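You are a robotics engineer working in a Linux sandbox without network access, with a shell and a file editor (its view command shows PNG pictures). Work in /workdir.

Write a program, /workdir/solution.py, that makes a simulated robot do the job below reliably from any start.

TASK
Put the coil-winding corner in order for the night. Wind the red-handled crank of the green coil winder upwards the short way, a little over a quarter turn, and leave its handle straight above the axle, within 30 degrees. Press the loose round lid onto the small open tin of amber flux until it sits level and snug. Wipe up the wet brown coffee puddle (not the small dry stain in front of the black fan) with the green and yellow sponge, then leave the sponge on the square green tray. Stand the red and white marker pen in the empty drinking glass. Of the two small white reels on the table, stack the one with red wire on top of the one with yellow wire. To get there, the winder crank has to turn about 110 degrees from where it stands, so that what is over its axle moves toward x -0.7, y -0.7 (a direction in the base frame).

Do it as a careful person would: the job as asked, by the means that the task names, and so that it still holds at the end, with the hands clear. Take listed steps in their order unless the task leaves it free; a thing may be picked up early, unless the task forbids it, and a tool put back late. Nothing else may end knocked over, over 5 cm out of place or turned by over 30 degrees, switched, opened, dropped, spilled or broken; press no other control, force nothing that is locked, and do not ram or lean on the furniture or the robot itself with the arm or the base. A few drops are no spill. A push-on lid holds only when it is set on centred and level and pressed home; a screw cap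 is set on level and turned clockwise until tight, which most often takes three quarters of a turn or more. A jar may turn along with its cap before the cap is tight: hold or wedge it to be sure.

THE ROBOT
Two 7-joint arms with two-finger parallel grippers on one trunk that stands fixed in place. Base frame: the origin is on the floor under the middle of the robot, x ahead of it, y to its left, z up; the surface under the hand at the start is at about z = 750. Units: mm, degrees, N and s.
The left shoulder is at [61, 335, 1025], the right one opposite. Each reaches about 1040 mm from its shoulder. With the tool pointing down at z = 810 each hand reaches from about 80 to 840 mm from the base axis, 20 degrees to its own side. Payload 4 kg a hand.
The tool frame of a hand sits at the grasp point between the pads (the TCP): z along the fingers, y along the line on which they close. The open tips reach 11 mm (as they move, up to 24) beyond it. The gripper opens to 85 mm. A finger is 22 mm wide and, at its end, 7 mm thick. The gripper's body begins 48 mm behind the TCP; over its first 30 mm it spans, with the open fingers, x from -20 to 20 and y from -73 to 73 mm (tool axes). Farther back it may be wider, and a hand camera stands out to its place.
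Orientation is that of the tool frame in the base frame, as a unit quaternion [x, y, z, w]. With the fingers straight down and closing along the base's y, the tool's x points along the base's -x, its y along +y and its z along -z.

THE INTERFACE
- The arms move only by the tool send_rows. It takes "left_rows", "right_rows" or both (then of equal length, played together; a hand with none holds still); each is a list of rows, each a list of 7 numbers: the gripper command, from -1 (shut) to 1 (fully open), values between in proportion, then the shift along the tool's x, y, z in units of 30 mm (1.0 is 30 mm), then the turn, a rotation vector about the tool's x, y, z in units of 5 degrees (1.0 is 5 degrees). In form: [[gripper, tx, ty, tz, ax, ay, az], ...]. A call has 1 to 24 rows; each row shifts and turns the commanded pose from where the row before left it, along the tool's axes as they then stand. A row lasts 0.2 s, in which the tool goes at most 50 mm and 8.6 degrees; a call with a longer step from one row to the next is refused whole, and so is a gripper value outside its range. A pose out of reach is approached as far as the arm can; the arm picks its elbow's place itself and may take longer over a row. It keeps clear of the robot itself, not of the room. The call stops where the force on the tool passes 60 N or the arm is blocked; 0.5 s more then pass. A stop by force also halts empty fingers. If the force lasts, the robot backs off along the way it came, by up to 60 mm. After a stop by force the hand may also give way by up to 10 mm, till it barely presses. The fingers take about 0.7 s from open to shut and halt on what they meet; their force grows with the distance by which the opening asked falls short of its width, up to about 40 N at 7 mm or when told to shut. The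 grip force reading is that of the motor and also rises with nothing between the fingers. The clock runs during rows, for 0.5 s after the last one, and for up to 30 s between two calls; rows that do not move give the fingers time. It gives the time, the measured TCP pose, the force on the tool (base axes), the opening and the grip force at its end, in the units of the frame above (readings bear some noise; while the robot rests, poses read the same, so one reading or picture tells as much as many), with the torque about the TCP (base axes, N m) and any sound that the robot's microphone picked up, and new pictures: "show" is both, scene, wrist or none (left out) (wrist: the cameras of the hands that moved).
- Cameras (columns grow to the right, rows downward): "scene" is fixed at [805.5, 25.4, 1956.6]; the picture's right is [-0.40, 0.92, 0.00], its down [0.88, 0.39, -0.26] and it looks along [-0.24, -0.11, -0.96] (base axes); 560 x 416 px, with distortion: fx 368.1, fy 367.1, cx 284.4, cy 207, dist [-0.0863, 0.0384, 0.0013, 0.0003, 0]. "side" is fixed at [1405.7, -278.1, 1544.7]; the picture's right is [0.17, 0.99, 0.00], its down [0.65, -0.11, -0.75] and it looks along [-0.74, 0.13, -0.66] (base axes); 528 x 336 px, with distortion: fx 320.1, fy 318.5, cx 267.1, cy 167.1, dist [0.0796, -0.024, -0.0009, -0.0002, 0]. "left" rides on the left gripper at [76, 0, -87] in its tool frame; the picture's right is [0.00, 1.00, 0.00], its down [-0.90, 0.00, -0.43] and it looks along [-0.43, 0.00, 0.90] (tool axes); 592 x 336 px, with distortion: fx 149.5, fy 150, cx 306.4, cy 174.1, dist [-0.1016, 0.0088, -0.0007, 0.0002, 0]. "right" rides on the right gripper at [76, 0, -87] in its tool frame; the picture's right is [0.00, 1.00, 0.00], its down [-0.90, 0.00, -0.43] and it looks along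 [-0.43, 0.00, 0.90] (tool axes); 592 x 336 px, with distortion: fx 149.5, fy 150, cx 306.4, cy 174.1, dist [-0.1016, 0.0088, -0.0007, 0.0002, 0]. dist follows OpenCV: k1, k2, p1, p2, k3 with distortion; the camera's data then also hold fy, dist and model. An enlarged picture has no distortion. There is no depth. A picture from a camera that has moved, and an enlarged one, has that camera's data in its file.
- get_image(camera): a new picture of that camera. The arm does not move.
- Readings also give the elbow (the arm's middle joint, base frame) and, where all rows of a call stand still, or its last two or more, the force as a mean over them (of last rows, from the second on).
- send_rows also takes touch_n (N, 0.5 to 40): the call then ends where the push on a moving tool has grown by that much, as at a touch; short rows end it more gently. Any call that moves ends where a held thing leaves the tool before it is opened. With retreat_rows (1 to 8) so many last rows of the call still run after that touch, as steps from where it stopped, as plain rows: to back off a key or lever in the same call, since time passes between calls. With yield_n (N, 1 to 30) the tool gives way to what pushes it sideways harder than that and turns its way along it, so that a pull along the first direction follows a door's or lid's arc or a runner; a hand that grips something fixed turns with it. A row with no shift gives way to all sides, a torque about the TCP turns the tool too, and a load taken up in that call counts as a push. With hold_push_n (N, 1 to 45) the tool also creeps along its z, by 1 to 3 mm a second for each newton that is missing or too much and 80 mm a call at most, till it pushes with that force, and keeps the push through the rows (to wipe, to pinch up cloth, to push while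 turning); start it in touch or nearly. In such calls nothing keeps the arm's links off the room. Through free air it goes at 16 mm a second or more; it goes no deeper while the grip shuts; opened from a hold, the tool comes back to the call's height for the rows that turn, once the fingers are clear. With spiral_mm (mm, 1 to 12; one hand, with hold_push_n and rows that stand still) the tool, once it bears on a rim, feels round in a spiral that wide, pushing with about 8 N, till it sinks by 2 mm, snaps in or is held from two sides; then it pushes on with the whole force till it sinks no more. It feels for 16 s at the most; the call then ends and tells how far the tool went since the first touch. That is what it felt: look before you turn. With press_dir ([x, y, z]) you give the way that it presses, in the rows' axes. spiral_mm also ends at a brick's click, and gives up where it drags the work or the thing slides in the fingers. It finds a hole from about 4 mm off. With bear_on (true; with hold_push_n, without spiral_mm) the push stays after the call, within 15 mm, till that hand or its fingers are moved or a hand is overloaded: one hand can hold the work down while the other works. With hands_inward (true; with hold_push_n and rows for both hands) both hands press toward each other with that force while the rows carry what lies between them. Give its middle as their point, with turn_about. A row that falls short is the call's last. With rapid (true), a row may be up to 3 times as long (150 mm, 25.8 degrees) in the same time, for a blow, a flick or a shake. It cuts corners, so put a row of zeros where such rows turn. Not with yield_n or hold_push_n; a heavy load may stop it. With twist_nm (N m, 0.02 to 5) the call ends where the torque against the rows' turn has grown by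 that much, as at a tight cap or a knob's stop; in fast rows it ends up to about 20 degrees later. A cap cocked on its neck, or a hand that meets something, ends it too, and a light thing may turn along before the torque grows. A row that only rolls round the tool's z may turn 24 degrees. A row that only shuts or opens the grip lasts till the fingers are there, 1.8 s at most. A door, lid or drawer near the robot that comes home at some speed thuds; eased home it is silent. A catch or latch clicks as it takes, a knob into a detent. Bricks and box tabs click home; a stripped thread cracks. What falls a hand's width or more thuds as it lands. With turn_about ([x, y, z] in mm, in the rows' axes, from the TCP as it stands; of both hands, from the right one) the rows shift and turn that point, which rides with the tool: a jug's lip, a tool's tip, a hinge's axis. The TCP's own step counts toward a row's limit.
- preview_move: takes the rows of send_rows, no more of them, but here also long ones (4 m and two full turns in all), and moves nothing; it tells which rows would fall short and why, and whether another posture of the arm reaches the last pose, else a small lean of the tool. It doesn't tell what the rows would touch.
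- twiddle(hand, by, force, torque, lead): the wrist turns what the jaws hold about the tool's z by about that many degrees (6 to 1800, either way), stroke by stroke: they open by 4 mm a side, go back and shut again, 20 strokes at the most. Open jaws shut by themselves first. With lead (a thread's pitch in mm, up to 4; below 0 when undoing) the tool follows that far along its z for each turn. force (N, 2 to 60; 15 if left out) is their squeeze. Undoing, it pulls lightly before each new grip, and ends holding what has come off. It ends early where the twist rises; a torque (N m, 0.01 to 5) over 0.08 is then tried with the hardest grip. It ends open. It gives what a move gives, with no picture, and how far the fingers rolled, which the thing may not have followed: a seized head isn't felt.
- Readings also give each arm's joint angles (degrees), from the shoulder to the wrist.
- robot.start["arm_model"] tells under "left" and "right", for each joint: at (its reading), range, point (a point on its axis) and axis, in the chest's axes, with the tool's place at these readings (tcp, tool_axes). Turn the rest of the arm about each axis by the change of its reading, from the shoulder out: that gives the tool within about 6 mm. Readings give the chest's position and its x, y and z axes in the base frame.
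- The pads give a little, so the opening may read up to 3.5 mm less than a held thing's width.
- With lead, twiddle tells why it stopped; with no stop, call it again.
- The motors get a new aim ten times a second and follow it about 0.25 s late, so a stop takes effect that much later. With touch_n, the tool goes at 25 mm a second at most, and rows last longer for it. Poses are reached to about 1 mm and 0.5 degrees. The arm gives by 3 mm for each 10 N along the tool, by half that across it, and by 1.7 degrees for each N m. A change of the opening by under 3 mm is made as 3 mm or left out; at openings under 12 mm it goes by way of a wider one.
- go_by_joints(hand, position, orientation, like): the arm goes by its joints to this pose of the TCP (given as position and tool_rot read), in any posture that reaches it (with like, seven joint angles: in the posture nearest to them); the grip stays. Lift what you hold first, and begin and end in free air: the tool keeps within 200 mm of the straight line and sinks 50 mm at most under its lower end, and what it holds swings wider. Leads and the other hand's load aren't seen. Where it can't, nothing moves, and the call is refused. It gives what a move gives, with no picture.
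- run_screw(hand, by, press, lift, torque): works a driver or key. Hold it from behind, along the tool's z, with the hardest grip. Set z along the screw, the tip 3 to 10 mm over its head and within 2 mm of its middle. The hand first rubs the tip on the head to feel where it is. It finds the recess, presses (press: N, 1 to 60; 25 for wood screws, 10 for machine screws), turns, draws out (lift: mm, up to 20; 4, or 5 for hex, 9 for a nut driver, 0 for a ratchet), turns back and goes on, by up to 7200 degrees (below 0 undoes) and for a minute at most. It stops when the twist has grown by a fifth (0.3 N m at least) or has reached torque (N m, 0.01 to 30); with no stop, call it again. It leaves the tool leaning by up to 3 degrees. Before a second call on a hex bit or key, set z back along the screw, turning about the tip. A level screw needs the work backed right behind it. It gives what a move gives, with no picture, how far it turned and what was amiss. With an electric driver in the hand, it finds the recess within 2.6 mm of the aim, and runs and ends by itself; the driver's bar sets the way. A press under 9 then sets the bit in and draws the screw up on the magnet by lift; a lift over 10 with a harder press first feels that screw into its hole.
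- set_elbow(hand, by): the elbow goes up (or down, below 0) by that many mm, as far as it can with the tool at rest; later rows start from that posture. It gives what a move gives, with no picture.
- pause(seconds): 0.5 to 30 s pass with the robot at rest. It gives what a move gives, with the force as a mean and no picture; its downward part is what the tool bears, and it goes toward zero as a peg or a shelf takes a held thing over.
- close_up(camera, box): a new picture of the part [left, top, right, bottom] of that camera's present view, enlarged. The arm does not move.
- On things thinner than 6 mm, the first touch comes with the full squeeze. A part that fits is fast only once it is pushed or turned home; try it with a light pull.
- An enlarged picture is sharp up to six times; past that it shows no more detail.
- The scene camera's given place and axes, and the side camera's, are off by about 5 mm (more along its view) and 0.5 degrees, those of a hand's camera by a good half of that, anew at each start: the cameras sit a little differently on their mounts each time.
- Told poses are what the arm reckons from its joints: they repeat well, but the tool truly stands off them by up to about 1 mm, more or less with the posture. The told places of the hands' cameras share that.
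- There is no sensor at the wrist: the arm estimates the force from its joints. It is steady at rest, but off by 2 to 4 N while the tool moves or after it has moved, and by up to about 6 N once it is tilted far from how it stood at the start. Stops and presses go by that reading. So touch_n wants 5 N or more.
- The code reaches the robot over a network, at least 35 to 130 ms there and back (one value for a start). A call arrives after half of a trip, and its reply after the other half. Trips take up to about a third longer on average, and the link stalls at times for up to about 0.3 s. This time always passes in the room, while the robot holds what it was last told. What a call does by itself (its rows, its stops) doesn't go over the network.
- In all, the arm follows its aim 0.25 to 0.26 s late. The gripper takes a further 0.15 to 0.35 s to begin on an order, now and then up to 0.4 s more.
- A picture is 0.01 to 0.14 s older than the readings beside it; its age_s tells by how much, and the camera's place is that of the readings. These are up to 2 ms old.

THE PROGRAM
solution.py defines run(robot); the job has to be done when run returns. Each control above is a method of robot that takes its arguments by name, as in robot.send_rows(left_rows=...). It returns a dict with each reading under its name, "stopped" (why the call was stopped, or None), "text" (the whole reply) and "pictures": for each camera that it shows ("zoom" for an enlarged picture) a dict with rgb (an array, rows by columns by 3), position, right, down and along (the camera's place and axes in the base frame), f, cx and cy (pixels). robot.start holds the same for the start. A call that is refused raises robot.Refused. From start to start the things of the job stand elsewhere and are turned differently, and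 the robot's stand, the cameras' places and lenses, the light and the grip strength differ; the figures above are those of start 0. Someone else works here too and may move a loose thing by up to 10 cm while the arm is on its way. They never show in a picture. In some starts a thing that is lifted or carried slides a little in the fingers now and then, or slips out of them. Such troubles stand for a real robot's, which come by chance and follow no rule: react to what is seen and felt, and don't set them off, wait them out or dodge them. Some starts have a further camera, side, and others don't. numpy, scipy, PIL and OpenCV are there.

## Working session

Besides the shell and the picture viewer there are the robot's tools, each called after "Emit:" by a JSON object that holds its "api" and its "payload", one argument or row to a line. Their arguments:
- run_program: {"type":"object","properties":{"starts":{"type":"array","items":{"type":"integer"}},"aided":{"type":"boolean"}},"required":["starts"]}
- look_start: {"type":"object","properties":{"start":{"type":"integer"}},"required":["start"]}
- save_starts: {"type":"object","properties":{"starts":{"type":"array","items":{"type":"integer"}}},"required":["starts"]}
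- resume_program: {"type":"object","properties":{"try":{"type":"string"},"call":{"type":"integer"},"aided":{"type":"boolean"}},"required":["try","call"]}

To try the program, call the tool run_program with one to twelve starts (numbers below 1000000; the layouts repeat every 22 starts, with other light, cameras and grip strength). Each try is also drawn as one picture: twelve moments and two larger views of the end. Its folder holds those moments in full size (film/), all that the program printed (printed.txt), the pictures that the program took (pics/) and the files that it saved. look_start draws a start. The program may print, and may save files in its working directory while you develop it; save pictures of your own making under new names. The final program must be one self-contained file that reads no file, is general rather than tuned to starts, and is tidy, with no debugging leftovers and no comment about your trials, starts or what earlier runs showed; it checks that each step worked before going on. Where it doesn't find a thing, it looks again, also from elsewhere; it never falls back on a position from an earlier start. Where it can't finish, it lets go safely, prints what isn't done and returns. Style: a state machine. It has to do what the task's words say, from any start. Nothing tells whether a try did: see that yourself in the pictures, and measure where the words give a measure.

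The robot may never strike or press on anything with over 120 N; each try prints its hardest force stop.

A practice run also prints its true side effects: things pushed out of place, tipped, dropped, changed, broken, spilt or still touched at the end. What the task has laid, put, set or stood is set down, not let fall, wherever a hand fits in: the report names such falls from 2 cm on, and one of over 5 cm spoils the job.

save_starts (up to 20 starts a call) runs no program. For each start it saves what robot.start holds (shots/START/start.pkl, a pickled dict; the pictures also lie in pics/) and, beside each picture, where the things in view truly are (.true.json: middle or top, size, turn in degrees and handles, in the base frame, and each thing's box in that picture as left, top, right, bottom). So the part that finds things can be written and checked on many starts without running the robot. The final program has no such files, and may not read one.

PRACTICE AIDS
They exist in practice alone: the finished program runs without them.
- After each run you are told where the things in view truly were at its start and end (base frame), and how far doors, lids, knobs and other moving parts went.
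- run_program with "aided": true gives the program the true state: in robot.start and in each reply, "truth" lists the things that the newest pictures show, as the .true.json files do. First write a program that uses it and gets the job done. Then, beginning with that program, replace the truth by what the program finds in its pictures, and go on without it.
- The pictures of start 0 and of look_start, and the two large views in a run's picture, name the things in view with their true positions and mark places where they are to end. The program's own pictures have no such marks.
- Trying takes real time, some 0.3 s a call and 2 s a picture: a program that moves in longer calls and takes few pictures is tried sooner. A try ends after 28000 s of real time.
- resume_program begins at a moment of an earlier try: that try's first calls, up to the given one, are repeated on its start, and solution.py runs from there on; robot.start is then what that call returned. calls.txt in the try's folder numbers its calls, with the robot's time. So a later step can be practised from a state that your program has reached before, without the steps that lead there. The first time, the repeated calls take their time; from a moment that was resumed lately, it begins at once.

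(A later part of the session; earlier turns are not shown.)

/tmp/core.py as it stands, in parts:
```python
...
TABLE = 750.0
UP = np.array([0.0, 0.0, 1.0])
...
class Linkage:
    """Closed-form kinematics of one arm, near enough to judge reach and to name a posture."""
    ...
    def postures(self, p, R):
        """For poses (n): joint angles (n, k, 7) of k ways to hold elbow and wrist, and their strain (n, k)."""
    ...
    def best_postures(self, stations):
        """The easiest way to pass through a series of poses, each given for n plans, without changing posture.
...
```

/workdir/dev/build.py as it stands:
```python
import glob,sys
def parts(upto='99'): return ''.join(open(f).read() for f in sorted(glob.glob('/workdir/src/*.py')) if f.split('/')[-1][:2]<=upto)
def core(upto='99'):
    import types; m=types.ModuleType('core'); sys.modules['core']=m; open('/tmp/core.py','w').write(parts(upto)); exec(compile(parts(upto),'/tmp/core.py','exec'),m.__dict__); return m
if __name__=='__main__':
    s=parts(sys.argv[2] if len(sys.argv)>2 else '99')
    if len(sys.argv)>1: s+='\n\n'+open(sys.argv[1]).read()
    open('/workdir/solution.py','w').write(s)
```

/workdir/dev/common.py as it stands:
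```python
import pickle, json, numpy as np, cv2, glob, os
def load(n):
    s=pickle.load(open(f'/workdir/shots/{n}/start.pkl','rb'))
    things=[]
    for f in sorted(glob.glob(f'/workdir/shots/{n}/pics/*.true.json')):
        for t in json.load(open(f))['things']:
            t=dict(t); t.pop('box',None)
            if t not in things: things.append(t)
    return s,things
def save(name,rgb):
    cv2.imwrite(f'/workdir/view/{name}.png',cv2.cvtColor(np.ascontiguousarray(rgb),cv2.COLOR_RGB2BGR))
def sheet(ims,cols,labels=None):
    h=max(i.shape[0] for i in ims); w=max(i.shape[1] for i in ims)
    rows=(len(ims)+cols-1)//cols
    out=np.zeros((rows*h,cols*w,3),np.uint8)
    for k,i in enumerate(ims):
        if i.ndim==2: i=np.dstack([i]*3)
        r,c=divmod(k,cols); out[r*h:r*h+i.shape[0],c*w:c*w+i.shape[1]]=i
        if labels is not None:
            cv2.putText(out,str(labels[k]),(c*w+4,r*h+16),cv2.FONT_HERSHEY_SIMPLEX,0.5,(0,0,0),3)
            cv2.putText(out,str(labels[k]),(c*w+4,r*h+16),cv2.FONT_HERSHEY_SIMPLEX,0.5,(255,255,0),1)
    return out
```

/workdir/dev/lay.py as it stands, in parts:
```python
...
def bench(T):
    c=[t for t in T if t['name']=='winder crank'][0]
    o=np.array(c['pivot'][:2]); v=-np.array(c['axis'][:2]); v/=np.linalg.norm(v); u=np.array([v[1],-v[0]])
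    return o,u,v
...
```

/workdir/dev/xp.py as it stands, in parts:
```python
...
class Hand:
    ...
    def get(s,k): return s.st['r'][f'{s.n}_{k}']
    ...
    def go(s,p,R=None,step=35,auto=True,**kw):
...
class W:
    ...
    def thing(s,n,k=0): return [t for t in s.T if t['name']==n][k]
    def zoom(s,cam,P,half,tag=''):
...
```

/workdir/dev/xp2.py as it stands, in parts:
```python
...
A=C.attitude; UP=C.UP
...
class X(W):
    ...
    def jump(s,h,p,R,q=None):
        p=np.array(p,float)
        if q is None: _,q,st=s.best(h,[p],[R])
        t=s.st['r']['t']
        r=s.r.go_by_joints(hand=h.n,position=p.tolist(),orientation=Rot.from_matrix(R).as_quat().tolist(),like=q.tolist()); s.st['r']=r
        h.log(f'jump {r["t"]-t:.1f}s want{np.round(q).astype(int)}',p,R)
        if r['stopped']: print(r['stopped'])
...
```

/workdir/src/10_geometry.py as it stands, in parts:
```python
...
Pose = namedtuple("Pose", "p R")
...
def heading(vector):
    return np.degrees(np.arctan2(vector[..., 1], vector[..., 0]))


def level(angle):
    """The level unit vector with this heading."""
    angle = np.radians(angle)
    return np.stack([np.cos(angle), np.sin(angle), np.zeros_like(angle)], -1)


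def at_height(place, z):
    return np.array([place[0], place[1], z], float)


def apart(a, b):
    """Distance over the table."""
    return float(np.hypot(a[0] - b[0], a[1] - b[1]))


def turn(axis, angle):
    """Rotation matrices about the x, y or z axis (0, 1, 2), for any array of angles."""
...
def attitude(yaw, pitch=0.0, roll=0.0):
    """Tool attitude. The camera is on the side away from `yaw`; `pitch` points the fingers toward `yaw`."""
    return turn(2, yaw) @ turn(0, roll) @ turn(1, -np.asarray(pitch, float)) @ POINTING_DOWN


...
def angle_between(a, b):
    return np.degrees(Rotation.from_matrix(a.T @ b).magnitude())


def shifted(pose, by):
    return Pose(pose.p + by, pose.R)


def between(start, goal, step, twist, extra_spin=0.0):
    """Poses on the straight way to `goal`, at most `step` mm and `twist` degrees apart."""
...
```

View /workdir/view/z.png

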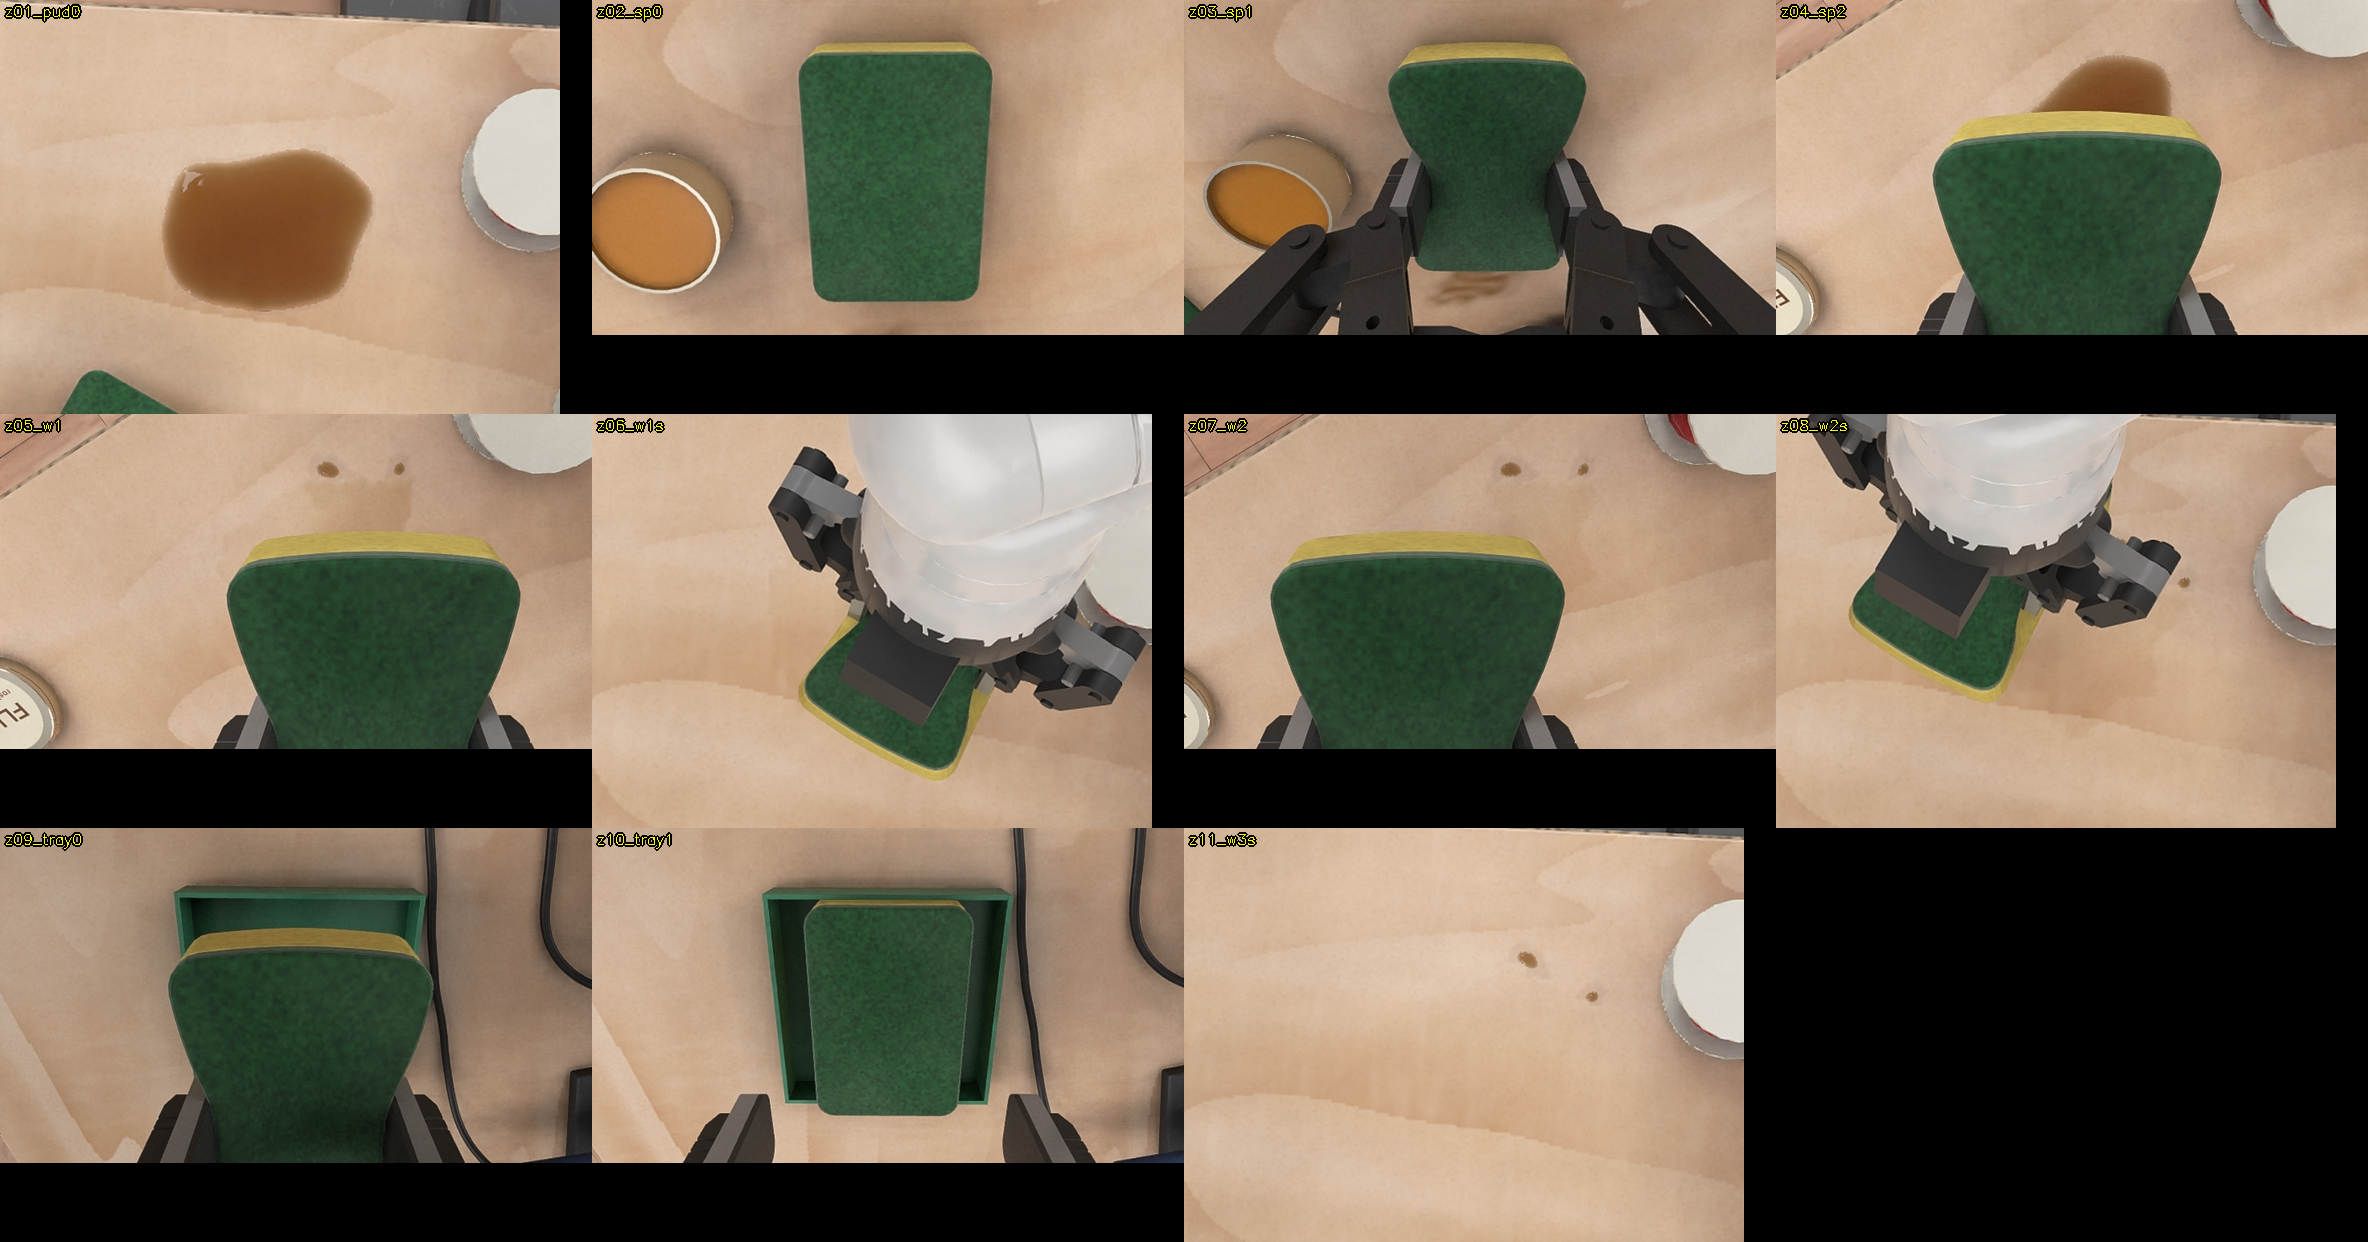

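```bash
cd /workdir
cd src; cat >> 10_geometry.py <<'EOF'


def placed(pose, points):
    """Points given in the frame of a pose (or of n poses), in the frame around it."""
    return pose.p[..., None, :] + points @ pose.R.swapaxes(-1, -2)


def chained(a, b):
    return Pose(a.p + (a.R @ b.p[..., None])[..., 0], a.R @ b.R)


def inverted(pose):
    R = pose.R.swapaxes(-1, -2)
    return Pose(-(R @ pose.p[..., None])[..., 0], R)


def stacked(poses):
    return Pose(np.array([pose.p for pose in poses]), np.array([pose.R for pose in poses]))


def among(poses, index):
    return Pose(poses.p[index], poses.R[index])


def standing(place, yaw=0.0, z=TABLE):
    return Pose(at_height(place, z), turn(2, yaw))
EOF
cat > 25_hand.py <<'EOF'


class Setback(Exception):
    """A step did not work out."""


class Slipped(Setback):
    """What the hand carried has left it."""


class Link:
    """The robot, and the last readings that it sent."""

    def __init__(self, robot):
        self.robot = robot
        self.readings = robot.start

    def call(self, control, **arguments):
        try:
            reply = getattr(self.robot, control)(**arguments)
        except self.robot.Refused as refusal:
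            raise Setback(f"{control} was refused: {refusal}") from refusal
        if "left_position" in reply:
            self.readings = reply
        return reply


def fingertip(opening):
    """How far the fingertips reach beyond the TCP: they swing forward as they close."""
    return 10.4 + 57.15 * (np.sqrt(1 - (0.648 - (85 - opening) / 114.3) ** 2) - 0.7616)


PAD_BALLS = 18


def hand_balls(opening):
    """The hand and wrist as balls (x, y, z, radius) in the tool frame; the pads come first."""
    tip, half = fingertip(opening), opening / 2
    knuckle = np.array([48 + opening / 13, -64 - opening / 3.5])
    joint = np.array([half + 18, tip - 48])
    pad = [(x, half + 3.5, tip - 4, 4) for x in (-7, 0, 7)]
    pad += [(x, half + 6.5, tip - back, 7) for x in (-4.5, 4.5) for back in (13, 23, 33)]
    link = [(0, *(joint + k * (knuckle - joint)), 14) for k in (0, 0.33, 0.66, 1)]
    link += [(x, half + 2, tip - 45, 8) for x in (-12, 12)]
    link += [(0, 22, -68, 21), (0, 12, -92, 30), (58, 24, -155, 25)]
    mirror = np.array([1, -1, 1, 1])
    body = [(0, 0, -68, 21), (-40, 0, -94, 20), (-40, 0, -112, 20), (81, 0, -98, 23), (55, 0, -114, 14)]
    body += [(0, 0, z, 40) for z in range(-120, -290, -27)] + [(0, 0, -310, 52)]
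    return np.vstack([pad, pad * mirror, link, link * mirror, body])


@dataclass
class Load:
    """What a hand carries, and the pose that it has in the tool frame."""
    name: str
    pose: Pose


class Hand:
    """One arm with its gripper."""

    def __init__(self, link, side):
        start = link.robot.start
        self.link, self.side = link, side
        self.linkage = Linkage(start["arm_model"][side], start["chest position"])
        self.opening = self.width
        self.load = None

    def reading(self, name):
        return np.array(self.link.readings[f"{self.side}_{name}"], float)

    @property
    def pose(self):
        return Pose(self.reading("position"), Rotation.from_quat(self.reading("tool_rot")).as_matrix())

    @property
    def joints(self):
        return self.reading("joint angles")

    @property
    def width(self):
        return float(self.reading("grip_width"))

    def rows(self, poses):
        grip = float(np.clip(self.opening / 42.5 - 1, -1, 1))
        here, rows = self.pose, []
        for pose in poses:
            shift = here.R.T @ (pose.p - here.p) / 30
            twist = Rotation.from_matrix(here.R.T @ pose.R).as_rotvec(degrees=True) / 5
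            rows.append([grip, *shift.tolist(), *twist.tolist()])
            here = pose
        return rows

    def path(self, goals, step, twist=7.0):
        poses = [self.pose]
        for goal in goals:
            poses += between(poses[-1], goal, step, twist)
        return poses[1:]

    def play(self, poses, **options):
        """Goes through closely spaced poses. Returns whether the move was stopped on its way."""
        rows = self.rows(poses)
        for first in range(0, len(rows), 24):
            reply = self.link.call("send_rows", **{f"{self.side}_rows": rows[first:first + 24]}, **options)
            self.check_load()
            if reply["stopped"]:
                return True
        return False

    def check_load(self):
        if self.load and not KINDS[self.load.name].held_at(self.width):
            name, self.load = self.load.name, None
            raise Slipped(f"the {name} slipped out of the fingers")

    def move(self, *goals, step=25.0, within=2.5):
        """Goes through free air, and makes up for what it falls short by."""
        for _ in range(3):
            if self.play(self.path(goals, step)) and "left the tool" not in self.link.readings["stopped"]:
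                raise Setback(f"the {self.side} hand met something")
            miss = np.linalg.norm(self.pose.p - goals[-1].p)
            if miss < within and angle_between(self.pose.R, goals[-1].R) < 1.5:
                return
            goals = goals[-1:]
        if miss > 8:
            raise Setback(f"the {self.side} hand fell short")

    def feel(self, *goals, force=7.0, step=4.0):
        """Goes slowly until it arrives or touches something. Returns whether it touched."""
        return self.play(self.path(goals, step), touch_n=force)

    def set_opening(self, opening):
        self.opening = opening
        for _ in range(2):
            if not self.play([self.pose]):
                break

    def reaches(self, poses):
        """Whether the robot says that the arm can follow these closely spaced poses."""
        keep = np.unique(np.linspace(0, len(poses) - 1, 24).round().astype(int))
        rows = self.rows([poses[i] for i in keep])
        return "fall short" not in self.link.call("preview_move", **{f"{self.side}_rows": rows})["text"]

    def follows(self, poses):
        """Whether the arm can follow these poses from its present posture, well inside its joints' ranges."""
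        q, strain = self.linkage.postures(*stacked(poses))
        gap = np.where(np.isfinite(strain[0]), np.abs(q[0] - self.joints).max(-1), np.inf)
        alive = gap < min(gap.min() + 15, 70)
        for before, after, easy in zip(q, q[1:], strain[1:] < 6):
            alive = (np.abs(before[alive][:, None] - after).max(-1) < 50).any(0) & easy
        return bool(alive.any())

    def swing_to(self, goal, posture):
        """Changes posture by the joints, high over the table."""
        self.link.call("go_by_joints", hand=self.side, position=goal.p.tolist(),
                       orientation=Rotation.from_matrix(goal.R).as_quat().tolist(), like=posture.tolist())
        self.check_load()

    def raised(self, pose, height):
        """This pose brought up to a height, and drawn toward the shoulder as far as the arm needs for that."""
        p = at_height(pose.p, max(pose.p[2], height))
        x, y, z = p - self.linkage.hand * pose.R[:, 2] - self.linkage.shoulder
        out, longest = np.hypot(x, y), self.linkage.upper + self.linkage.fore - 15
        if p[2] > pose.p[2]:
            p -= np.array([x, y, 0]) / out * max(0, out - np.sqrt(max(longest ** 2 - z ** 2, 0)))
        return Pose(p, pose.R)
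EOF
cat > 30_things.py <<'EOF'


# ---------------------------------------------------------------- the things and the room between them

Solid = namedtuple("Solid", "centre R half round")
Grip = namedtuple("Grip", "pose cost")


def block(low, high):
    low, high = np.array(low, float), np.array(high, float)
    return Solid((low + high) / 2, np.eye(3), (high - low) / 2, False)


def drum(centre, radius, length, axis=2):
    return Solid(np.array(centre, float), np.roll(np.eye(3), axis + 1, 0), np.array([radius, radius, length / 2]), True)


def solid_at(pose, solid):
    return solid._replace(centre=pose.p + pose.R @ solid.centre, R=pose.R @ solid.R)


def solid_distance(solid, points):
    local = np.abs((points - solid.centre) @ solid.R)
    if solid.round:
        over = np.stack([np.hypot(local[..., 0], local[..., 1]), local[..., 2]], -1) - solid.half[1:]
    else:
        over = local - solid.half
    return np.linalg.norm(np.maximum(over, 0), axis=-1) + np.minimum(over.max(-1), 0)


def solid_points(solid):
    """Points on the edges of a solid, at most some 20 mm apart."""
    x, y, z = (np.linspace(-half, half, int(half / 10) + 2) for half in solid.half)
    if solid.round:
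        ring = solid.half[0] * level(np.linspace(0, 360, int(solid.half[0] / 3) + 4, endpoint=False))
        local = (ring + z[:, None, None] * UP).reshape(-1, 3)
    else:
        local = np.stack(np.meshgrid(x, y, z), -1).reshape(-1, 3)
        local = local[(np.abs(local) > solid.half - 0.01).sum(1) >= 2]
    return solid.centre + local @ solid.R.T


def grip_at(point, R, width, opening, lowest, cost):
    """The tool's pose with its fingers past `point`, as far as keeps their lowest corner at height `lowest`."""
    droop = 11 * abs(R[2, 0]) + ((width + opening) / 4 + 7) * abs(R[2, 1])
    past = (point[2] - droop - lowest) / -R[2, 2]
    return Grip(Pose(np.array(point) + R[:, 2] * (past - fingertip(width)), R), cost)


@dataclass
class Kind:
    """A thing's shape, in a frame at the middle of its foot, and how it is held."""
    solids: list
    width: float = 0.0
    opening: float = 0.0
    squeeze: float = 0.0
    alike: tuple = tuple(range(0, 360, 15))
    grips: tuple = ()

    @property
    def height(self):
        return self.points[:, 2].max()

    @property
    def points(self):
        return np.vstack([solid_points(solid) for solid in self.solids])

    def held_at(self, width):
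        return self.width - 9 < width < self.width + 6


AXLE_HEIGHT, CRANK_RADIUS, HANDLE_OUT = 95.0, 53.0, 70.0
GLASS_FLOOR, TRAY_FLOOR, PEN_LENGTH, PEN_RADIUS = 12.0, 2.0, 135.0, 9.0

REEL = Kind([drum((0, 0, 18), 29, 36)], 58, 76, 44, grips=tuple(
    grip_at((0, 0, 30), attitude(0, pitch), 58, 76, 8, (pitch / 30) ** 2) for pitch in range(-50, 51, 10)))
KINDS = {
    # The winder's frame lies under its axle: x along the base plate, y along the axle toward the crank.
    "winder": Kind([block((-45, -40, 0), (150, 40, 11)), block((-29, -26, 0), (39, 26, 127)),
                    drum((0, -71, AXLE_HEIGHT), 28, 48, 1), drum((0, -31, AXLE_HEIGHT), 9, 146, 1),
                    drum((120, -75, 62), 31, 58, 1), drum((120, -70, 62), 11, 88, 1),
                    block((110, -40, 0), (130, -30, 72))], alike=(0,)),
    "lid": Kind([drum((0, 0, 4.5), 29, 9)], 58, 74, 44, grips=tuple(
        grip_at((0, 0, 6), attitude(0, pitch), 58, 74, 1.2, (pitch / 8) ** 2) for pitch in (0, 8, -8, 16, -16))),
    "tin": Kind([drum((0, 0, 11), 27, 22)]),
    "sponge": Kind([block((-45, -30, 0), (45, 30, 32))], 46, 76, 44, (0, 180), tuple(
        grip_at((x, 0, 22), attitude(0, pitch), 46, 76, 11, (pitch / 18) ** 2 + (x / 12) ** 2)
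        for pitch in (0, 12, -12, 24, -24) for x in (0, -16, 16))),
    "tray": Kind([block((-50, -50, 0), (50, 50, 20))], alike=(0, 90, 180, 270)),
    # The pen is held near its -x end, so that its +x end goes into the glass.
    "pen": Kind([drum((0, 0, PEN_RADIUS), PEN_RADIUS, PEN_LENGTH, 0)], 17, 36, 0, (0, 180), tuple(
        grip_at((-44, 0, PEN_RADIUS), attitude(yaw, pitch, roll), 17, 36, 1.2, (pitch / 45) ** 2 + (roll / 7) ** 2)
        for yaw in (0, 180) for pitch in range(-45, 46, 15) for roll in (0, 7, -7, 14, -14, 20, -20))),
    "glass": Kind([drum((0, 0, 46), 40, 92)]),
    "red reel": REEL,
    "yellow reel": REEL,
}


def handle_place(crank):
    """The middle of the crank's handle in the winder's frame; `crank` is its angle from straight up toward +x."""
    angle = np.radians(crank)
    return np.array([CRANK_RADIUS * np.sin(angle), HANDLE_OUT, AXLE_HEIGHT + CRANK_RADIUS * np.cos(angle)])


def crank_solids(crank):
    about_axle = Pose(AXLE_HEIGHT * UP, turn(1, crank))
    return [solid_at(about_axle, block((-8, 33, -8), (8, 41, CRANK_RADIUS + 8))),
            drum(handle_place(crank), 9, 58, 1)]


class Room:
    """What the hands have to keep clear of: some solids, the clutter on the bench, and the table."""

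    def __init__(self, solids, clutter):
        self.solids, self.clutter = solids, clutter

    def distance(self, points):
        nearest = self.clutter.distance(points)
        low, high = points.reshape(-1, 3).min(0), points.reshape(-1, 3).max(0)
        for solid in self.solids:
            if np.linalg.norm(solid.centre - np.clip(solid.centre, low, high)) < np.linalg.norm(solid.half) + 80:
                nearest = np.minimum(nearest, solid_distance(solid, points))
        return nearest

    def hand_gap(self, poses, opening):
        """For each tool pose, the smallest gap around the hand. Only the pads may come close to the table."""
        balls = hand_balls(opening)
        points = placed(poses, balls[:, :3])
        gaps = self.distance(points)
        gaps[..., PAD_BALLS:] = np.minimum(gaps[..., PAD_BALLS:], points[..., PAD_BALLS:, 2] - TABLE)
        return (gaps - balls[:, 3]).min(-1)

    def load_gap(self, poses, load):
        return self.distance(placed(chained(poses, load.pose), KINDS[load.name].points)).min(-1)


class Bench:
    """What is known about where the things are."""

    def __init__(self, shoulders):
        self.poses = {}
        self.crank = None
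        self.wet = None
        self.clutter = None
        self.arm_bases = [drum(at_height(shoulder, 900), 60, 360) for shoulder in shoulders]

    def solids(self, name):
        own = KINDS[name].solids + (crank_solids(self.crank) if name == "winder" else [])
        return [solid_at(self.poses[name], solid) for solid in own]

    def room(self, *without):
        solids = [solid for name in self.poses if name not in without for solid in self.solids(name)]
        return Room(solids + self.arm_bases, self.clutter)
EOF
cat > 40_plans.py <<'EOF'


# ---------------------------------------------------------------- plans

@dataclass
class Visit:
    """A working pose, with the ways (offsets from it, outward) for the empty and for the loaded hand."""
    hand: Hand
    goal: Pose
    empty_way: np.ndarray
    loaded_way: np.ndarray
    posture: np.ndarray
    cost: float

    def along(self, way):
        return [shifted(self.goal, offset) for offset in way]


def tightness(gap):
    """The cost of a gap: none if it is wide, and rising steeply as it closes."""
    return np.where(gap > -1, (np.maximum(20 - gap, 0) / 11) ** 2 + np.maximum(5 - gap, 0) * 1.5, np.inf)


def filled_in(way, step=14.0):
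    corners = np.vstack([np.zeros(3), way])
    return np.vstack([np.linspace(a, b, int(np.linalg.norm(b - a) / step) + 2) for a, b in zip(corners, corners[1:])])


def ways_out(R, rise, loaded, sideways):
    """Ways to leave a working pose, with their costs. Open fingers can only slide along the thing between them."""
    ways = [([rise * UP], 0.0 if loaded else 0.3)]
    if not loaded or sideways:
        ways.append(([-rise * R[:, 2]], 0.3 if loaded else 0.0))
    if sideways:
        along_pads = heading(R[:, 1]) + 90
        for angle in (range(0, 360, 45) if loaded else (0, 180)):
            out = 62 * level(along_pads + angle) + 7 * UP
            ways.append(([7 * UP, out, out + (rise - 7) * UP], 0.8))
    return [(np.array(way), cost) for way, cost in ways]


class Stop:
    """A place where a thing is taken or left: the poses that it may have there, and what is in the way."""

    def __init__(self, name, poses, hand_room, load_room, rise, sideways=False, opening=None):
        self.name, self.kind, self.poses = name, KINDS[name], poses
        self.hand_room, self.load_room = hand_room, load_room
        self.rise, self.sideways = rise, sideways
        self.opening = opening or self.kind.opening

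    def rough_costs(self, hand, grip):
        """The tool poses for this grip, with costs that leave out the ways in and out."""
        goals = chained(self.poses, grip)
        q, costs = hand.linkage.best_postures([goals])
        costs += np.abs(q - hand.joints).max(1) / 250
        fit = np.isfinite(costs)
        if fit.any():
            costs[fit] += tightness(self.hand_room.hand_gap(among(goals, fit), self.opening))
        return goals, costs

    def best_visit(self, hand, grip):
        goals, costs = self.rough_costs(hand, grip)
        best = None
        for i in costs.argsort():
            if not costs[i] < (best.cost if best else np.inf):
                break
            visit = self.visit(hand, among(goals, i), Load(self.name, inverted(grip)))
            if np.isfinite(visit.cost) and (best is None or visit.cost < best.cost):
                best = visit
        return best

    def visit(self, hand, goal, load):
        empty_way, empty_cost = self.best_way(hand, goal, None)
        loaded_way, loaded_cost = self.best_way(hand, goal, load)
        stations = [stacked([shifted(goal, offset)]) for offset in (empty_way[-1], 0, loaded_way[-1])]
        (posture,), (strain,) = hand.linkage.best_postures(stations)
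        cost = strain + empty_cost + loaded_cost / 2 + np.abs(posture - hand.joints).max() / 250
        return Visit(hand, goal, empty_way, loaded_way, posture, cost)

    def best_way(self, hand, goal, load):
        ways = ways_out(goal.R, self.rise if load else 90.0, bool(load), self.sideways)
        ends = stacked([shifted(goal, way[-1]) for way, _ in ways])
        costs = hand.linkage.best_postures([ends])[1] / 4
        for i, (way, cost) in enumerate(ways):
            if np.isfinite(costs[i]):
                poses = Pose(goal.p + filled_in(way), goal.R)
                gap = self.hand_room.hand_gap(poses, self.kind.width if load else self.opening).min()
                if load:
                    # A load may stand close to its neighbours; it only must not come closer still.
                    gaps = self.load_room.load_gap(poses, load)
                    gap = min(gap, gaps.min() + max(0.0, 8 - gaps[0]))
                costs[i] += cost + tightness(gap)
        return ways[costs.argmin()][0], costs.min()


def plan_transfer(hands, source, target, other_cost=None):
    """Chooses the hand and the grip that suit both ends. Returns the visit that takes the thing."""
    options = []
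    for hand in hands:
        for grip in source.kind.grips:
            bound = grip.cost + source.rough_costs(hand, grip.pose)[1].min()
            if np.isfinite(bound):
                options.append((bound + target.rough_costs(hand, grip.pose)[1].min(), hand, grip))
    best, best_cost = None, np.inf
    for bound, hand, grip in sorted(options, key=lambda option: option[0]):
        if not bound < best_cost:
            break
        take = source.best_visit(hand, grip.pose)
        leave = take and target.best_visit(hand, grip.pose)
        if leave:
            cost = grip.cost + take.cost + leave.cost + (other_cost(hand, grip.pose) if other_cost else 0.0)
            if cost < best_cost:
                best, best_cost = take, cost
    return best


def turned_alike(name, pose):
    """All poses in which the thing would lie there just the same."""
    turns = turn(2, np.array(KINDS[name].alike, float))
    return Pose(np.tile(pose.p, (len(turns), 1)), pose.R @ turns)


def source_stop(bench, name):
    room = bench.room(name)
    return Stop(name, turned_alike(name, bench.poses[name]), room, room, 60.0, sideways=True)


HOMES = {"lid": "tin", "sponge": "tray", "pen": "glass", "red reel": "yellow reel"}


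def home_stop(bench, name):
    """Where the job wants this thing."""
    home = HOMES[name]
    pose = bench.poses[home]
    load_room = bench.room(name, home)
    if name == "sponge":
        poses = turned_alike(home, shifted(pose, TRAY_FLOOR * UP))
        return Stop(name, poses, load_room, load_room, 55.0, opening=66.0)
    if name == "pen":
        upright = Pose(np.array([-PEN_RADIUS, 0, GLASS_FLOOR + PEN_LENGTH / 2]), turn(1, 90.0))
        return Stop(name, chained(turned_alike(home, pose), upright), bench.room(name), load_room, 110.0, opening=50.0)
    poses = turned_alike(home, shifted(pose, KINDS[home].height * UP))
    return Stop(name, poses, load_room, load_room, 40.0, sideways=name == "red reel")
EOF
cd ../dev; cat > truth.py <<'EOF'
"""bench from the truth"""
from lay import *
import build
RED={0:0,1:1,2:0,3:1}
class BoxClutter:
    def __init__(s,C,w):
        B=C.block
        s.C=C; s.solids=[C.solid_at(w,b) for b in (B((-10,-335,0),(100,-205,34)),B((38,-335,0),(80,-205,158)),B((-22,-510,0),(110,-400,88)),B((-80,-600,0),(110,-550,52)),B((172,62,0),(228,118,85)),B((-90,-575,0),(-70,-340,8)))]
    def distance(s,P): return np.min([s.C.solid_distance(b,P) for b in s.solids],0)
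def poses_from(C,T,old=None):
    P={}; reels=[]
    for t in T:
        n=t['name']; c=t['centre']
        if n=='winder crank':
            v=-np.array(t['axis']); P['winder']=C.standing(t['pivot'],C.heading(v)-90); P['crank']=180-t['now']
        elif n=='wire reel':
            if not any(np.linalg.norm(np.array(c)-r.p-[0,0,18])<3 for r in reels): reels.append(C.standing(c,0,c[2]-18))
        elif n=='sponge':
            k=np.array(t['corners'])[:,:2]; e=max((k[0]-k[1],k[1]-k[2]),key=np.linalg.norm); P['sponge']=C.standing(c,C.heading(e),c[2]-16)
        else:
            m={'flux tin':'tin','flux tin lid':'lid','pin tray':'tray','marker pen':'pen','rinsing glass':'glass'}.get(n)
            if m: P[m]=C.standing(c,t['yaw'],t['foot_top_z'][0])
    return P,reels
def layout(C,n):
    T=load(n%22)[1]+(load(n%22+22)[1] if n%22<18 else [])
    P,reels=poses_from(C,T[::-1]); assert len(reels)==2,(n,reels)
    w=P['winder']; reels.sort(key=lambda r:(r.p-w.p)@w.R[:,1]); P['red reel'],P['yellow reel']=reels
    if 'lid' not in P: P['lid']=C.standing(w.p+w.R@[-280,-330,0])
    return P
def make_bench(C,n):
    P=layout(C,n); b=C.Bench([[60,335,0],[60,-335,0]]); b.crank=P.pop('crank'); b.poses=P; b.clutter=BoxClutter(C,P['winder']); return b
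class FakeRobot:
    def __init__(s,st): s.start=st
EOF
cat > t_plan.py <<'EOF'
from truth import *
import time,sys
C=build.core('45')
for n in (map(int,sys.argv[1:]) if len(sys.argv)>1 else range(22)):
    b=make_bench(C,n); b.crank=0; link=C.Link(FakeRobot(load(n)[0])); hands=[C.Hand(link,s) for s in ('left','right')]
    o=[]
    for name in C.HOMES:
        t=time.time(); S,H=C.source_stop(b,name),C.home_stop(b,name); v=C.plan_transfer(hands,S,H); dt=time.time()-t
        if v is None: o.append(f'{name[:3]} NONE'); continue
        grip=C.chained(C.inverted(b.poses[name]),v.goal); lv=H.best_visit(v.hand,grip) if name!='pen' else None
        if name=='pen':
            if grip.p[0]>0: grip=C.chained(C.Pose(np.zeros(3),C.turn(2,180.)),grip)
            lv=H.best_visit(v.hand,grip)
        R=v.goal.R; pitch=-np.degrees(np.arcsin(R[2,0])); roll=np.degrees(np.arcsin(R[2,1]))
        o.append(f"{name[:3]} {v.hand.side[0]} p{pitch:.0f} r{roll:.0f} c{v.cost:.1f}/{lv.cost:.1f} g{S.hand_room.hand_gap(v.goal,S.opening):.0f}/{H.hand_room.hand_gap(lv.goal,H.opening):.0f} w{len(v.empty_way)}{len(v.loaded_way)} {dt:.0f}s")
        b.poses[name]=C.among(H.poses,0)
    print(n,' | '.join(o),flush=True)
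EOF
python3 t_plan.py
```

```text
0 lid l p-0 r0 c0.2/0.2 g40/62 w11 0s | spo r p-0 r0 c0.2/0.2 g21/51 w11 0s | pen r p-15 r0 c0.7/0.4 g27/19 w11 0s | red r p-0 r0 c0.2/0.2 g47/31 w11 0s
1 lid r p-0 r0 c0.2/0.2 g40/21 w11 0s | spo r p-0 r0 c0.6/0.3 g52/43 w11 0s | pen r p-15 r0 c0.6/0.4 g30/18 w11 0s | red l p20 r0 c0.6/0.7 g21/25 w11 0s
2 lid r p-0 r0 c0.2/0.2 g40/47 w11 0s | spo r p-0 r0 c0.2/0.2 g52/51 w11 0s | pen r p-29 r14 c0.4/0.3 g30/27 w11 0s | red l p-0 r0 c0.2/0.2 g47/23 w11 0s
3 lid r p-0 r0 c0.2/0.2 g40/21 w11 0s | spo r p-0 r0 c0.5/0.2 g35/51 w11 0s | pen r p-30 r0 c0.6/0.3 g33/24 w11 0s | red l p-30 r0 c0.2/0.9 g23/13 w11 0s
4 lid r p-0 r0 c0.2/0.3 g40/21 w11 0s | spo r p-0 r0 c0.2/0.2 g52/34 w11 0s | pen r p-0 r0 c0.6/1.4 g16/13 w11 0s | red r p-0 r0 c0.3/0.2 g47/83 w11 0s
5 lid r p-0 r0 c1.3/0.2 g35/41 w11 0s | spo r p-0 r0 c0.4/0.3 g39/51 w11 0s | pen r p15 r0 c0.4/0.3 g38/21 w11 0s | red l p10 r0 c0.2/0.2 g24/84 w11 0s
6 lid r p-0 r0 c0.2/0.2 g27/23 w11 0s | spo r p-0 r0 c0.5/0.2 g19/39 w11 0s | pen r p-30 r0 c0.3/0.3 g33/24 w11 0s | red r p-0 r0 c0.3/0.3 g24/83 w11 0s
7 lid r p-0 r0 c0.1/0.2 g23/44 w11 0s | spo r p-0 r0 c0.6/0.2 g44/51 w11 0s | pen r p-15 r0 c0.8/0.4 g38/21 w11 0s | red r p20 r0 c0.3/0.4 g47/17 w11 0s
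8 lid r p-0 r0 c0.2/0.2 g36/62 w11 0s | spo r p-0 r0 c0.6/0.2 g52/38 w11 0s | pen r p-15 r0 c0.9/0.5 g20/21 w11 0s | red NONE
9 lid r p-0 r0 c0.5/0.4 g40/21 w11 0s | spo r p-0 r0 c0.4/0.5 g52/51 w11 0s | pen r p-15 r14 c0.6/0.4 g32/23 w11 0s | red l p-0 r0 c0.2/0.2 g43/83 w11 0s
10 lid r p-0 r0 c0.1/0.2 g40/27 w11 0s | spo r p-0 r0 c0.5/0.3 g52/51 w11 0s | pen r p-15 r0 c0.6/0.4 g38/21 w11 0s | red r p-0 r0 c0.2/0.2 g47/47 w11 0s
11 lid r p-0 r0 c0.1/0.1 g40/40 w11 0s | spo r p-0 r0 c0.5/0.2 g46/51 w11 0s | pen r p15 r0 c0.1/0.3 g28/21 w11 0s | red r p-0 r0 c0.2/0.2 g31/83 w11 0s
12 lid r p-0 r0 c0.2/0.1 g40/21 w11 0s | spo r p-0 r0 c0.2/0.5 g49/51 w11 0s | pen r p15 r0 c0.6/0.7 g38/21 w11 1s | red NONE
13 lid r p-0 r0 c0.1/0.2 g40/18 w11 0s | spo r p-0 r0 c0.4/0.1 g52/51 w11 0s | pen r p-15 r0 c0.3/0.5 g38/21 w11 0s | red r p20 r0 c0.2/0.4 g47/45 w11 0s
14 lid r p-0 r0 c0.1/0.2 g34/22 w11 0s | spo r p-0 r0 c1.7/0.2 g7/51 w11 0s | pen r p-15 r0 c0.6/0.4 g38/21 w11 0s | red l p-0 r0 c0.2/0.4 g36/23 w11 0s
15 lid r p8 r0 c1.4/0.3 g20/21 w11 0s | spo r p-0 r0 c0.5/0.2 g52/51 w11 0s | pen r p-15 r0 c0.3/0.4 g28/21 w11 0s | red l p-20 r0 c0.3/0.5 g47/16 w11 0s
16 lid r p-0 r0 c0.2/0.1 g40/27 w11 0s | spo r p-0 r0 c0.5/0.2 g52/33 w11 0s | pen r p-15 r0 c0.2/0.5 g38/19 w11 1s | red NONE
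17 lid r p-0 r0 c0.2/0.2 g32/47 w11 0s | spo r p-0 r0 c0.2/0.2 g52/51 w11 0s | pen r p15 r7 c0.5/0.4 g16/22 w11 0s | red l p-30 r0 c0.3/1.1 g43/13 w11 0s
18 lid r p-0 r0 c0.2/0.2 g39/62 w11 0s | spo r p-0 r0 c0.3/0.2 g42/51 w11 0s | pen r p15 r0 c0.2/0.4 g30/21 w11 0s | red l p-20 r0 c2.5/4.7 g7/5 w11 0s
19 lid r p-0 r0 c0.2/0.2 g34/49 w11 0s | spo r p-0 r0 c0.9/0.2 g13/51 w11 0s | pen r p-15 r0 c0.2/0.4 g38/21 w11 0s | red r p-0 r0 c0.2/0.3 g35/75 w11 0s
20 lid r p-0 r0 c0.3/0.3 g36/18 w11 0s | spo l p-0 r0 c0.6/0.3 g13/51 w11 0s | pen r p15 r0 c0.6/0.7 g38/21 w11 1s | red l p10 r0 c0.7/0.2 g17/50 w11 0s
21 lid r p-0 r0 c0.1/0.1 g35/22 w11 0s | spo r p-0 r0 c0.2/0.2 g33/51 w11 0s | pen r p15 r0 c0.1/0.5 g30/21 w11 0s | red r p-50 r0 c2.2/1.0 g10/24 w13 1s
```

```bash
cd /workdir; cat > solution.py <<'EOF'
import sys; sys.path.insert(0,'/workdir/dev')
from xp2 import *
Hand.log=lambda *a,**k:None
def run(robot):
    w=X(robot); L,R=w.L,w.R
    L.go([430,330,1150])
    def now(n,c): 
        t=min([t for t in w.last if t['name']==n],key=lambda t:np.linalg.norm(np.array(t['centre'])-c)); return t
    c=np.array(w.thing('wire reel',0)['centre']); 
    for pitch,past in ((0,9),(0,26),(-40,9),(-65,9),(-65,18)):
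        Rm=A(240,pitch); z=Rm[:,2]; g=C.at_height(c,785)+z*(past-19)
        w.jump(R,g-z*80+UP*20,Rm) if (pitch,past) in((0,9),) else R.go(g-z*80+UP*20,Rm)
        R.grip(72); R.go(g-z*50); R.go(g,step=10); R.grip(44); wd=R.get('grip_width'); R.go(g+UP*50); R.go(g+UP*50+[40,0,0]); R.go(g+UP*50); w.zoom('right',g+UP*40,90,f'reel{pitch}_{past}'); t=now('wire reel',c)
        R.go(g+UP*6); R.go(g-UP*3,step=1,touch_n=6); dz=R.p[2]-g[2]; R.grip(72); R.go(R.p-z*80); w.zoom('right',c,90,'x'); t2=now('wire reel',c)
        print(pitch,past,'w',wd,'held',np.array(t['centre'])-c,t['tilt'],'dz',round(dz,1),'after',np.array(t2['centre'])-c,t2['tilt']); c=np.array(t2['centre'])
    R.go(R.p+UP*100)
    lid=np.array(w.thing('flux tin lid')['centre']); tin=np.array(w.thing('flux tin')['centre'])
    w.jump(R,C.at_height(lid,880),A(0)); R.grip(72); R.go(C.at_height(lid,770.3)); R.grip(44); R.go(C.at_height(lid,830))
    for off in (5,3.5,2.5,1.5,0):
        q=tin+[off,0,0]; R.go(C.at_height(q,815)); R.go(C.at_height(q,798)); w.zoom('right',tin,80,'x'); a,b=now('flux tin lid',tin),now('flux tin',tin)
        R.go(C.at_height(q,780),step=1,touch_n=26); z1=R.p[2]; snap='snap' in w.st['r']['text']; w.zoom('right',tin,80,'x'); a2,b2=now('flux tin lid',tin),now('flux tin',tin)
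        print('off',off,np.array(a['centre'])-b['centre'],'->',z1,snap,np.array(a2['centre'])-b2['centre'],a2['tilt'],R.get('contact_force')); tin=np.array(b2['centre'])
        if snap: break
        R.go(R.p+UP*20)
    R.grip(72); R.go(R.p+UP*60)
EOF
```

```text
(no output)
```

Emit:
{"api": "run_program", "payload": {
  "starts": [9],
  "aided": true
}}

```text
start 9: the program ran to its end; ended at 130 s after 109 calls; force stops 0; side effects: sponge was laid on the spill, not wiped over it; picture: runs/007_start9/film.png
truly, at the start (base frame, mm): winder crank middle [561.0, 226.0, 839.0], turned to 70.0 degrees (shut 0.0, open 360.0); flux tin middle [677.0, -120.0, 761.0], turned 125.0 degrees; sponge middle [605.0, -23.0, 766.0]; pin tray middle [729.0, -250.0, 760.0], turned 9.0 degrees; marker pen middle [853.0, -500.0, 759.0], turned -117.0 degrees; rinsing glass middle [936.0, -382.0, 796.0], turned -47.0 degrees; wire reel middle [484.0, 99.0, 768.0], turned -40.0 degrees; wire reel middle [324.0, 17.0, 768.0], turned -101.0 degrees; counter reset button middle [541.0, 230.0, 876.0], slid to -0.0 (shut 0.0, open 2.0); flux tin lid middle [573.0, -205.0, 754.0], turned -45.0 degrees; copper wire spool middle [673.0, 260.0, 812.0], turned to 0.0 degrees (shut 0.0, open 360.0); fan rotor middle [768.0, 75.0, 842.0], turned to 0.0 degrees (shut 0.0, open 360.0)
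truly, at the end (base frame, mm): winder crank middle [561.0, 226.0, 839.0], turned to 70.0 degrees (shut 0.0, open 360.0); flux tin middle [669.0, -121.0, 761.0], turned 125.0 degrees; sponge middle [605.0, -23.0, 766.0]; pin tray middle [729.0, -250.0, 760.0], turned 9.0 degrees; marker pen middle [853.0, -500.0, 759.0], turned -117.0 degrees; rinsing glass middle [936.0, -382.0, 796.0], turned -47.0 degrees; wire reel middle [485.0, 103.0, 768.0], turned -54.0 degrees; wire reel middle [324.0, 17.0, 768.0], turned -101.0 degrees; flux tin lid middle [676.0, -121.0, 775.0], turned -45.0 degrees; soldering iron cord middle [803.0, -151.0, 757.0]; soldering station power switch middle [826.0, -82.0, 786.0], turned to 8.0 degrees (shut 8.0, open -8.0); soldering station heater switch middle [842.0, -60.0, 829.0], turned to 8.0 degrees (shut 8.0, open -8.0); fume fan switch middle [734.0, 41.0, 780.0], turned to 8.0 degrees (shut 8.0, open -8.0); heat dial middle [882.0, -97.0, 834.0], turned to -60.0 degrees (shut -120.0, open 120.0); fan rotor middle [768.0, 75.0, 842.0], turned to 0.0 degrees (shut 0.0, open 360.0); fume fan middle [760.0, 67.0, 829.0], turned -45.0 degrees
truly, parts that move: winder crank turns from 0 (shut) to 360 (open) degrees: 70 at the start, 70 to 70 on the way, 70 at the end; counter reset button slides from 0 (shut) to 2 (open) mm: -0 at the start, -0 to -0 on the way, -0 at the end; copper wire spool turns from 0 (shut) to 360 (open) degrees: 0 at the start, 0 to 0 on the way, 0 at the end; fan rotor turns from 0 (shut) to 360 (open) degrees: 0 at the start, 0 to 0 on the way, 0 at the end; fume fan switch turns from 8 (shut) to -8 (open) degrees: 8 at the start, 8 to 8 on the way, 8 at the end; soldering station heater switch turns from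 8 (shut) to -8 (open) degrees: 8 at the start, 8 to 8 on the way, 8 at the end; heat dial turns from -120 (shut) to 120 (open) degrees: -60 at the start, -60 to -60 on the way, -60 at the end; soldering station power switch turns from 8 (shut) to -8 (open) degrees: 8 at the start, 8 to 8 on the way, 8 at the end
   stopped: stopped in row 1 (right hand): the held thing left the tool; the commanded pose is now the measured one
   stopped: stopped in row 7 (right hand): the force on the tool changed by as much as was asked; the commanded pose now lies on the row's line, as far along as the tool got
0 9 w 56.9 held [-2.  2.  0.] 0 dz 14.0 after [-2.  4.  0.] 0
0 26 w 57.1 held [ 0. -1. 51.] 0 dz -0.6 after [0. 0. 0.] 0
   stopped: stopped in row 9 (right hand): the force on the tool changed by as much as was asked; the commanded pose now lies on the row's line, as far along as the tool got
-40 9 w 57.6 held [ 1. -1. 50.] 0 dz 0.4 after [1. 0. 0.] 0
-65 9 w 57.6 held [ 1.  0. 49.] 0 dz 0.9 after [ 1. -1.  0.] 0
   stopped: stopped in row 9 (right hand): the force on the tool changed by as much as was asked; the commanded pose now lies on the row's line, as far along as the tool got
-65 18 w 57.1 held [ 1.  1. 50.] 0 dz 0.2 after [1. 1. 0.] 0
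off 5 [ 5.  0. 22.] -> 790.0 False [ 6.  0. 13.] 11 [-3.6, -0.3, 14.1]
off 3.5 [ 6.  0. 22.] -> 789.9 False [ 7.  1. 13.] 11 [-3.5, -1.5, 13.9]
off 2.5 [ 5. -1. 21.] -> 790.1 False [ 6. -1. 13.] 11 [-4.4, -1.2, 14.5]
off 1.5 [ 3.  1. 21.] -> 789.9 False [ 5.  0. 13.] 10 [-4.8, -4.0, 13.8]
off 0 [ 6.  0. 15.] -> 789.8 False [ 7.  0. 13.] 11 [-2.8, -0.6, 14.7]
```

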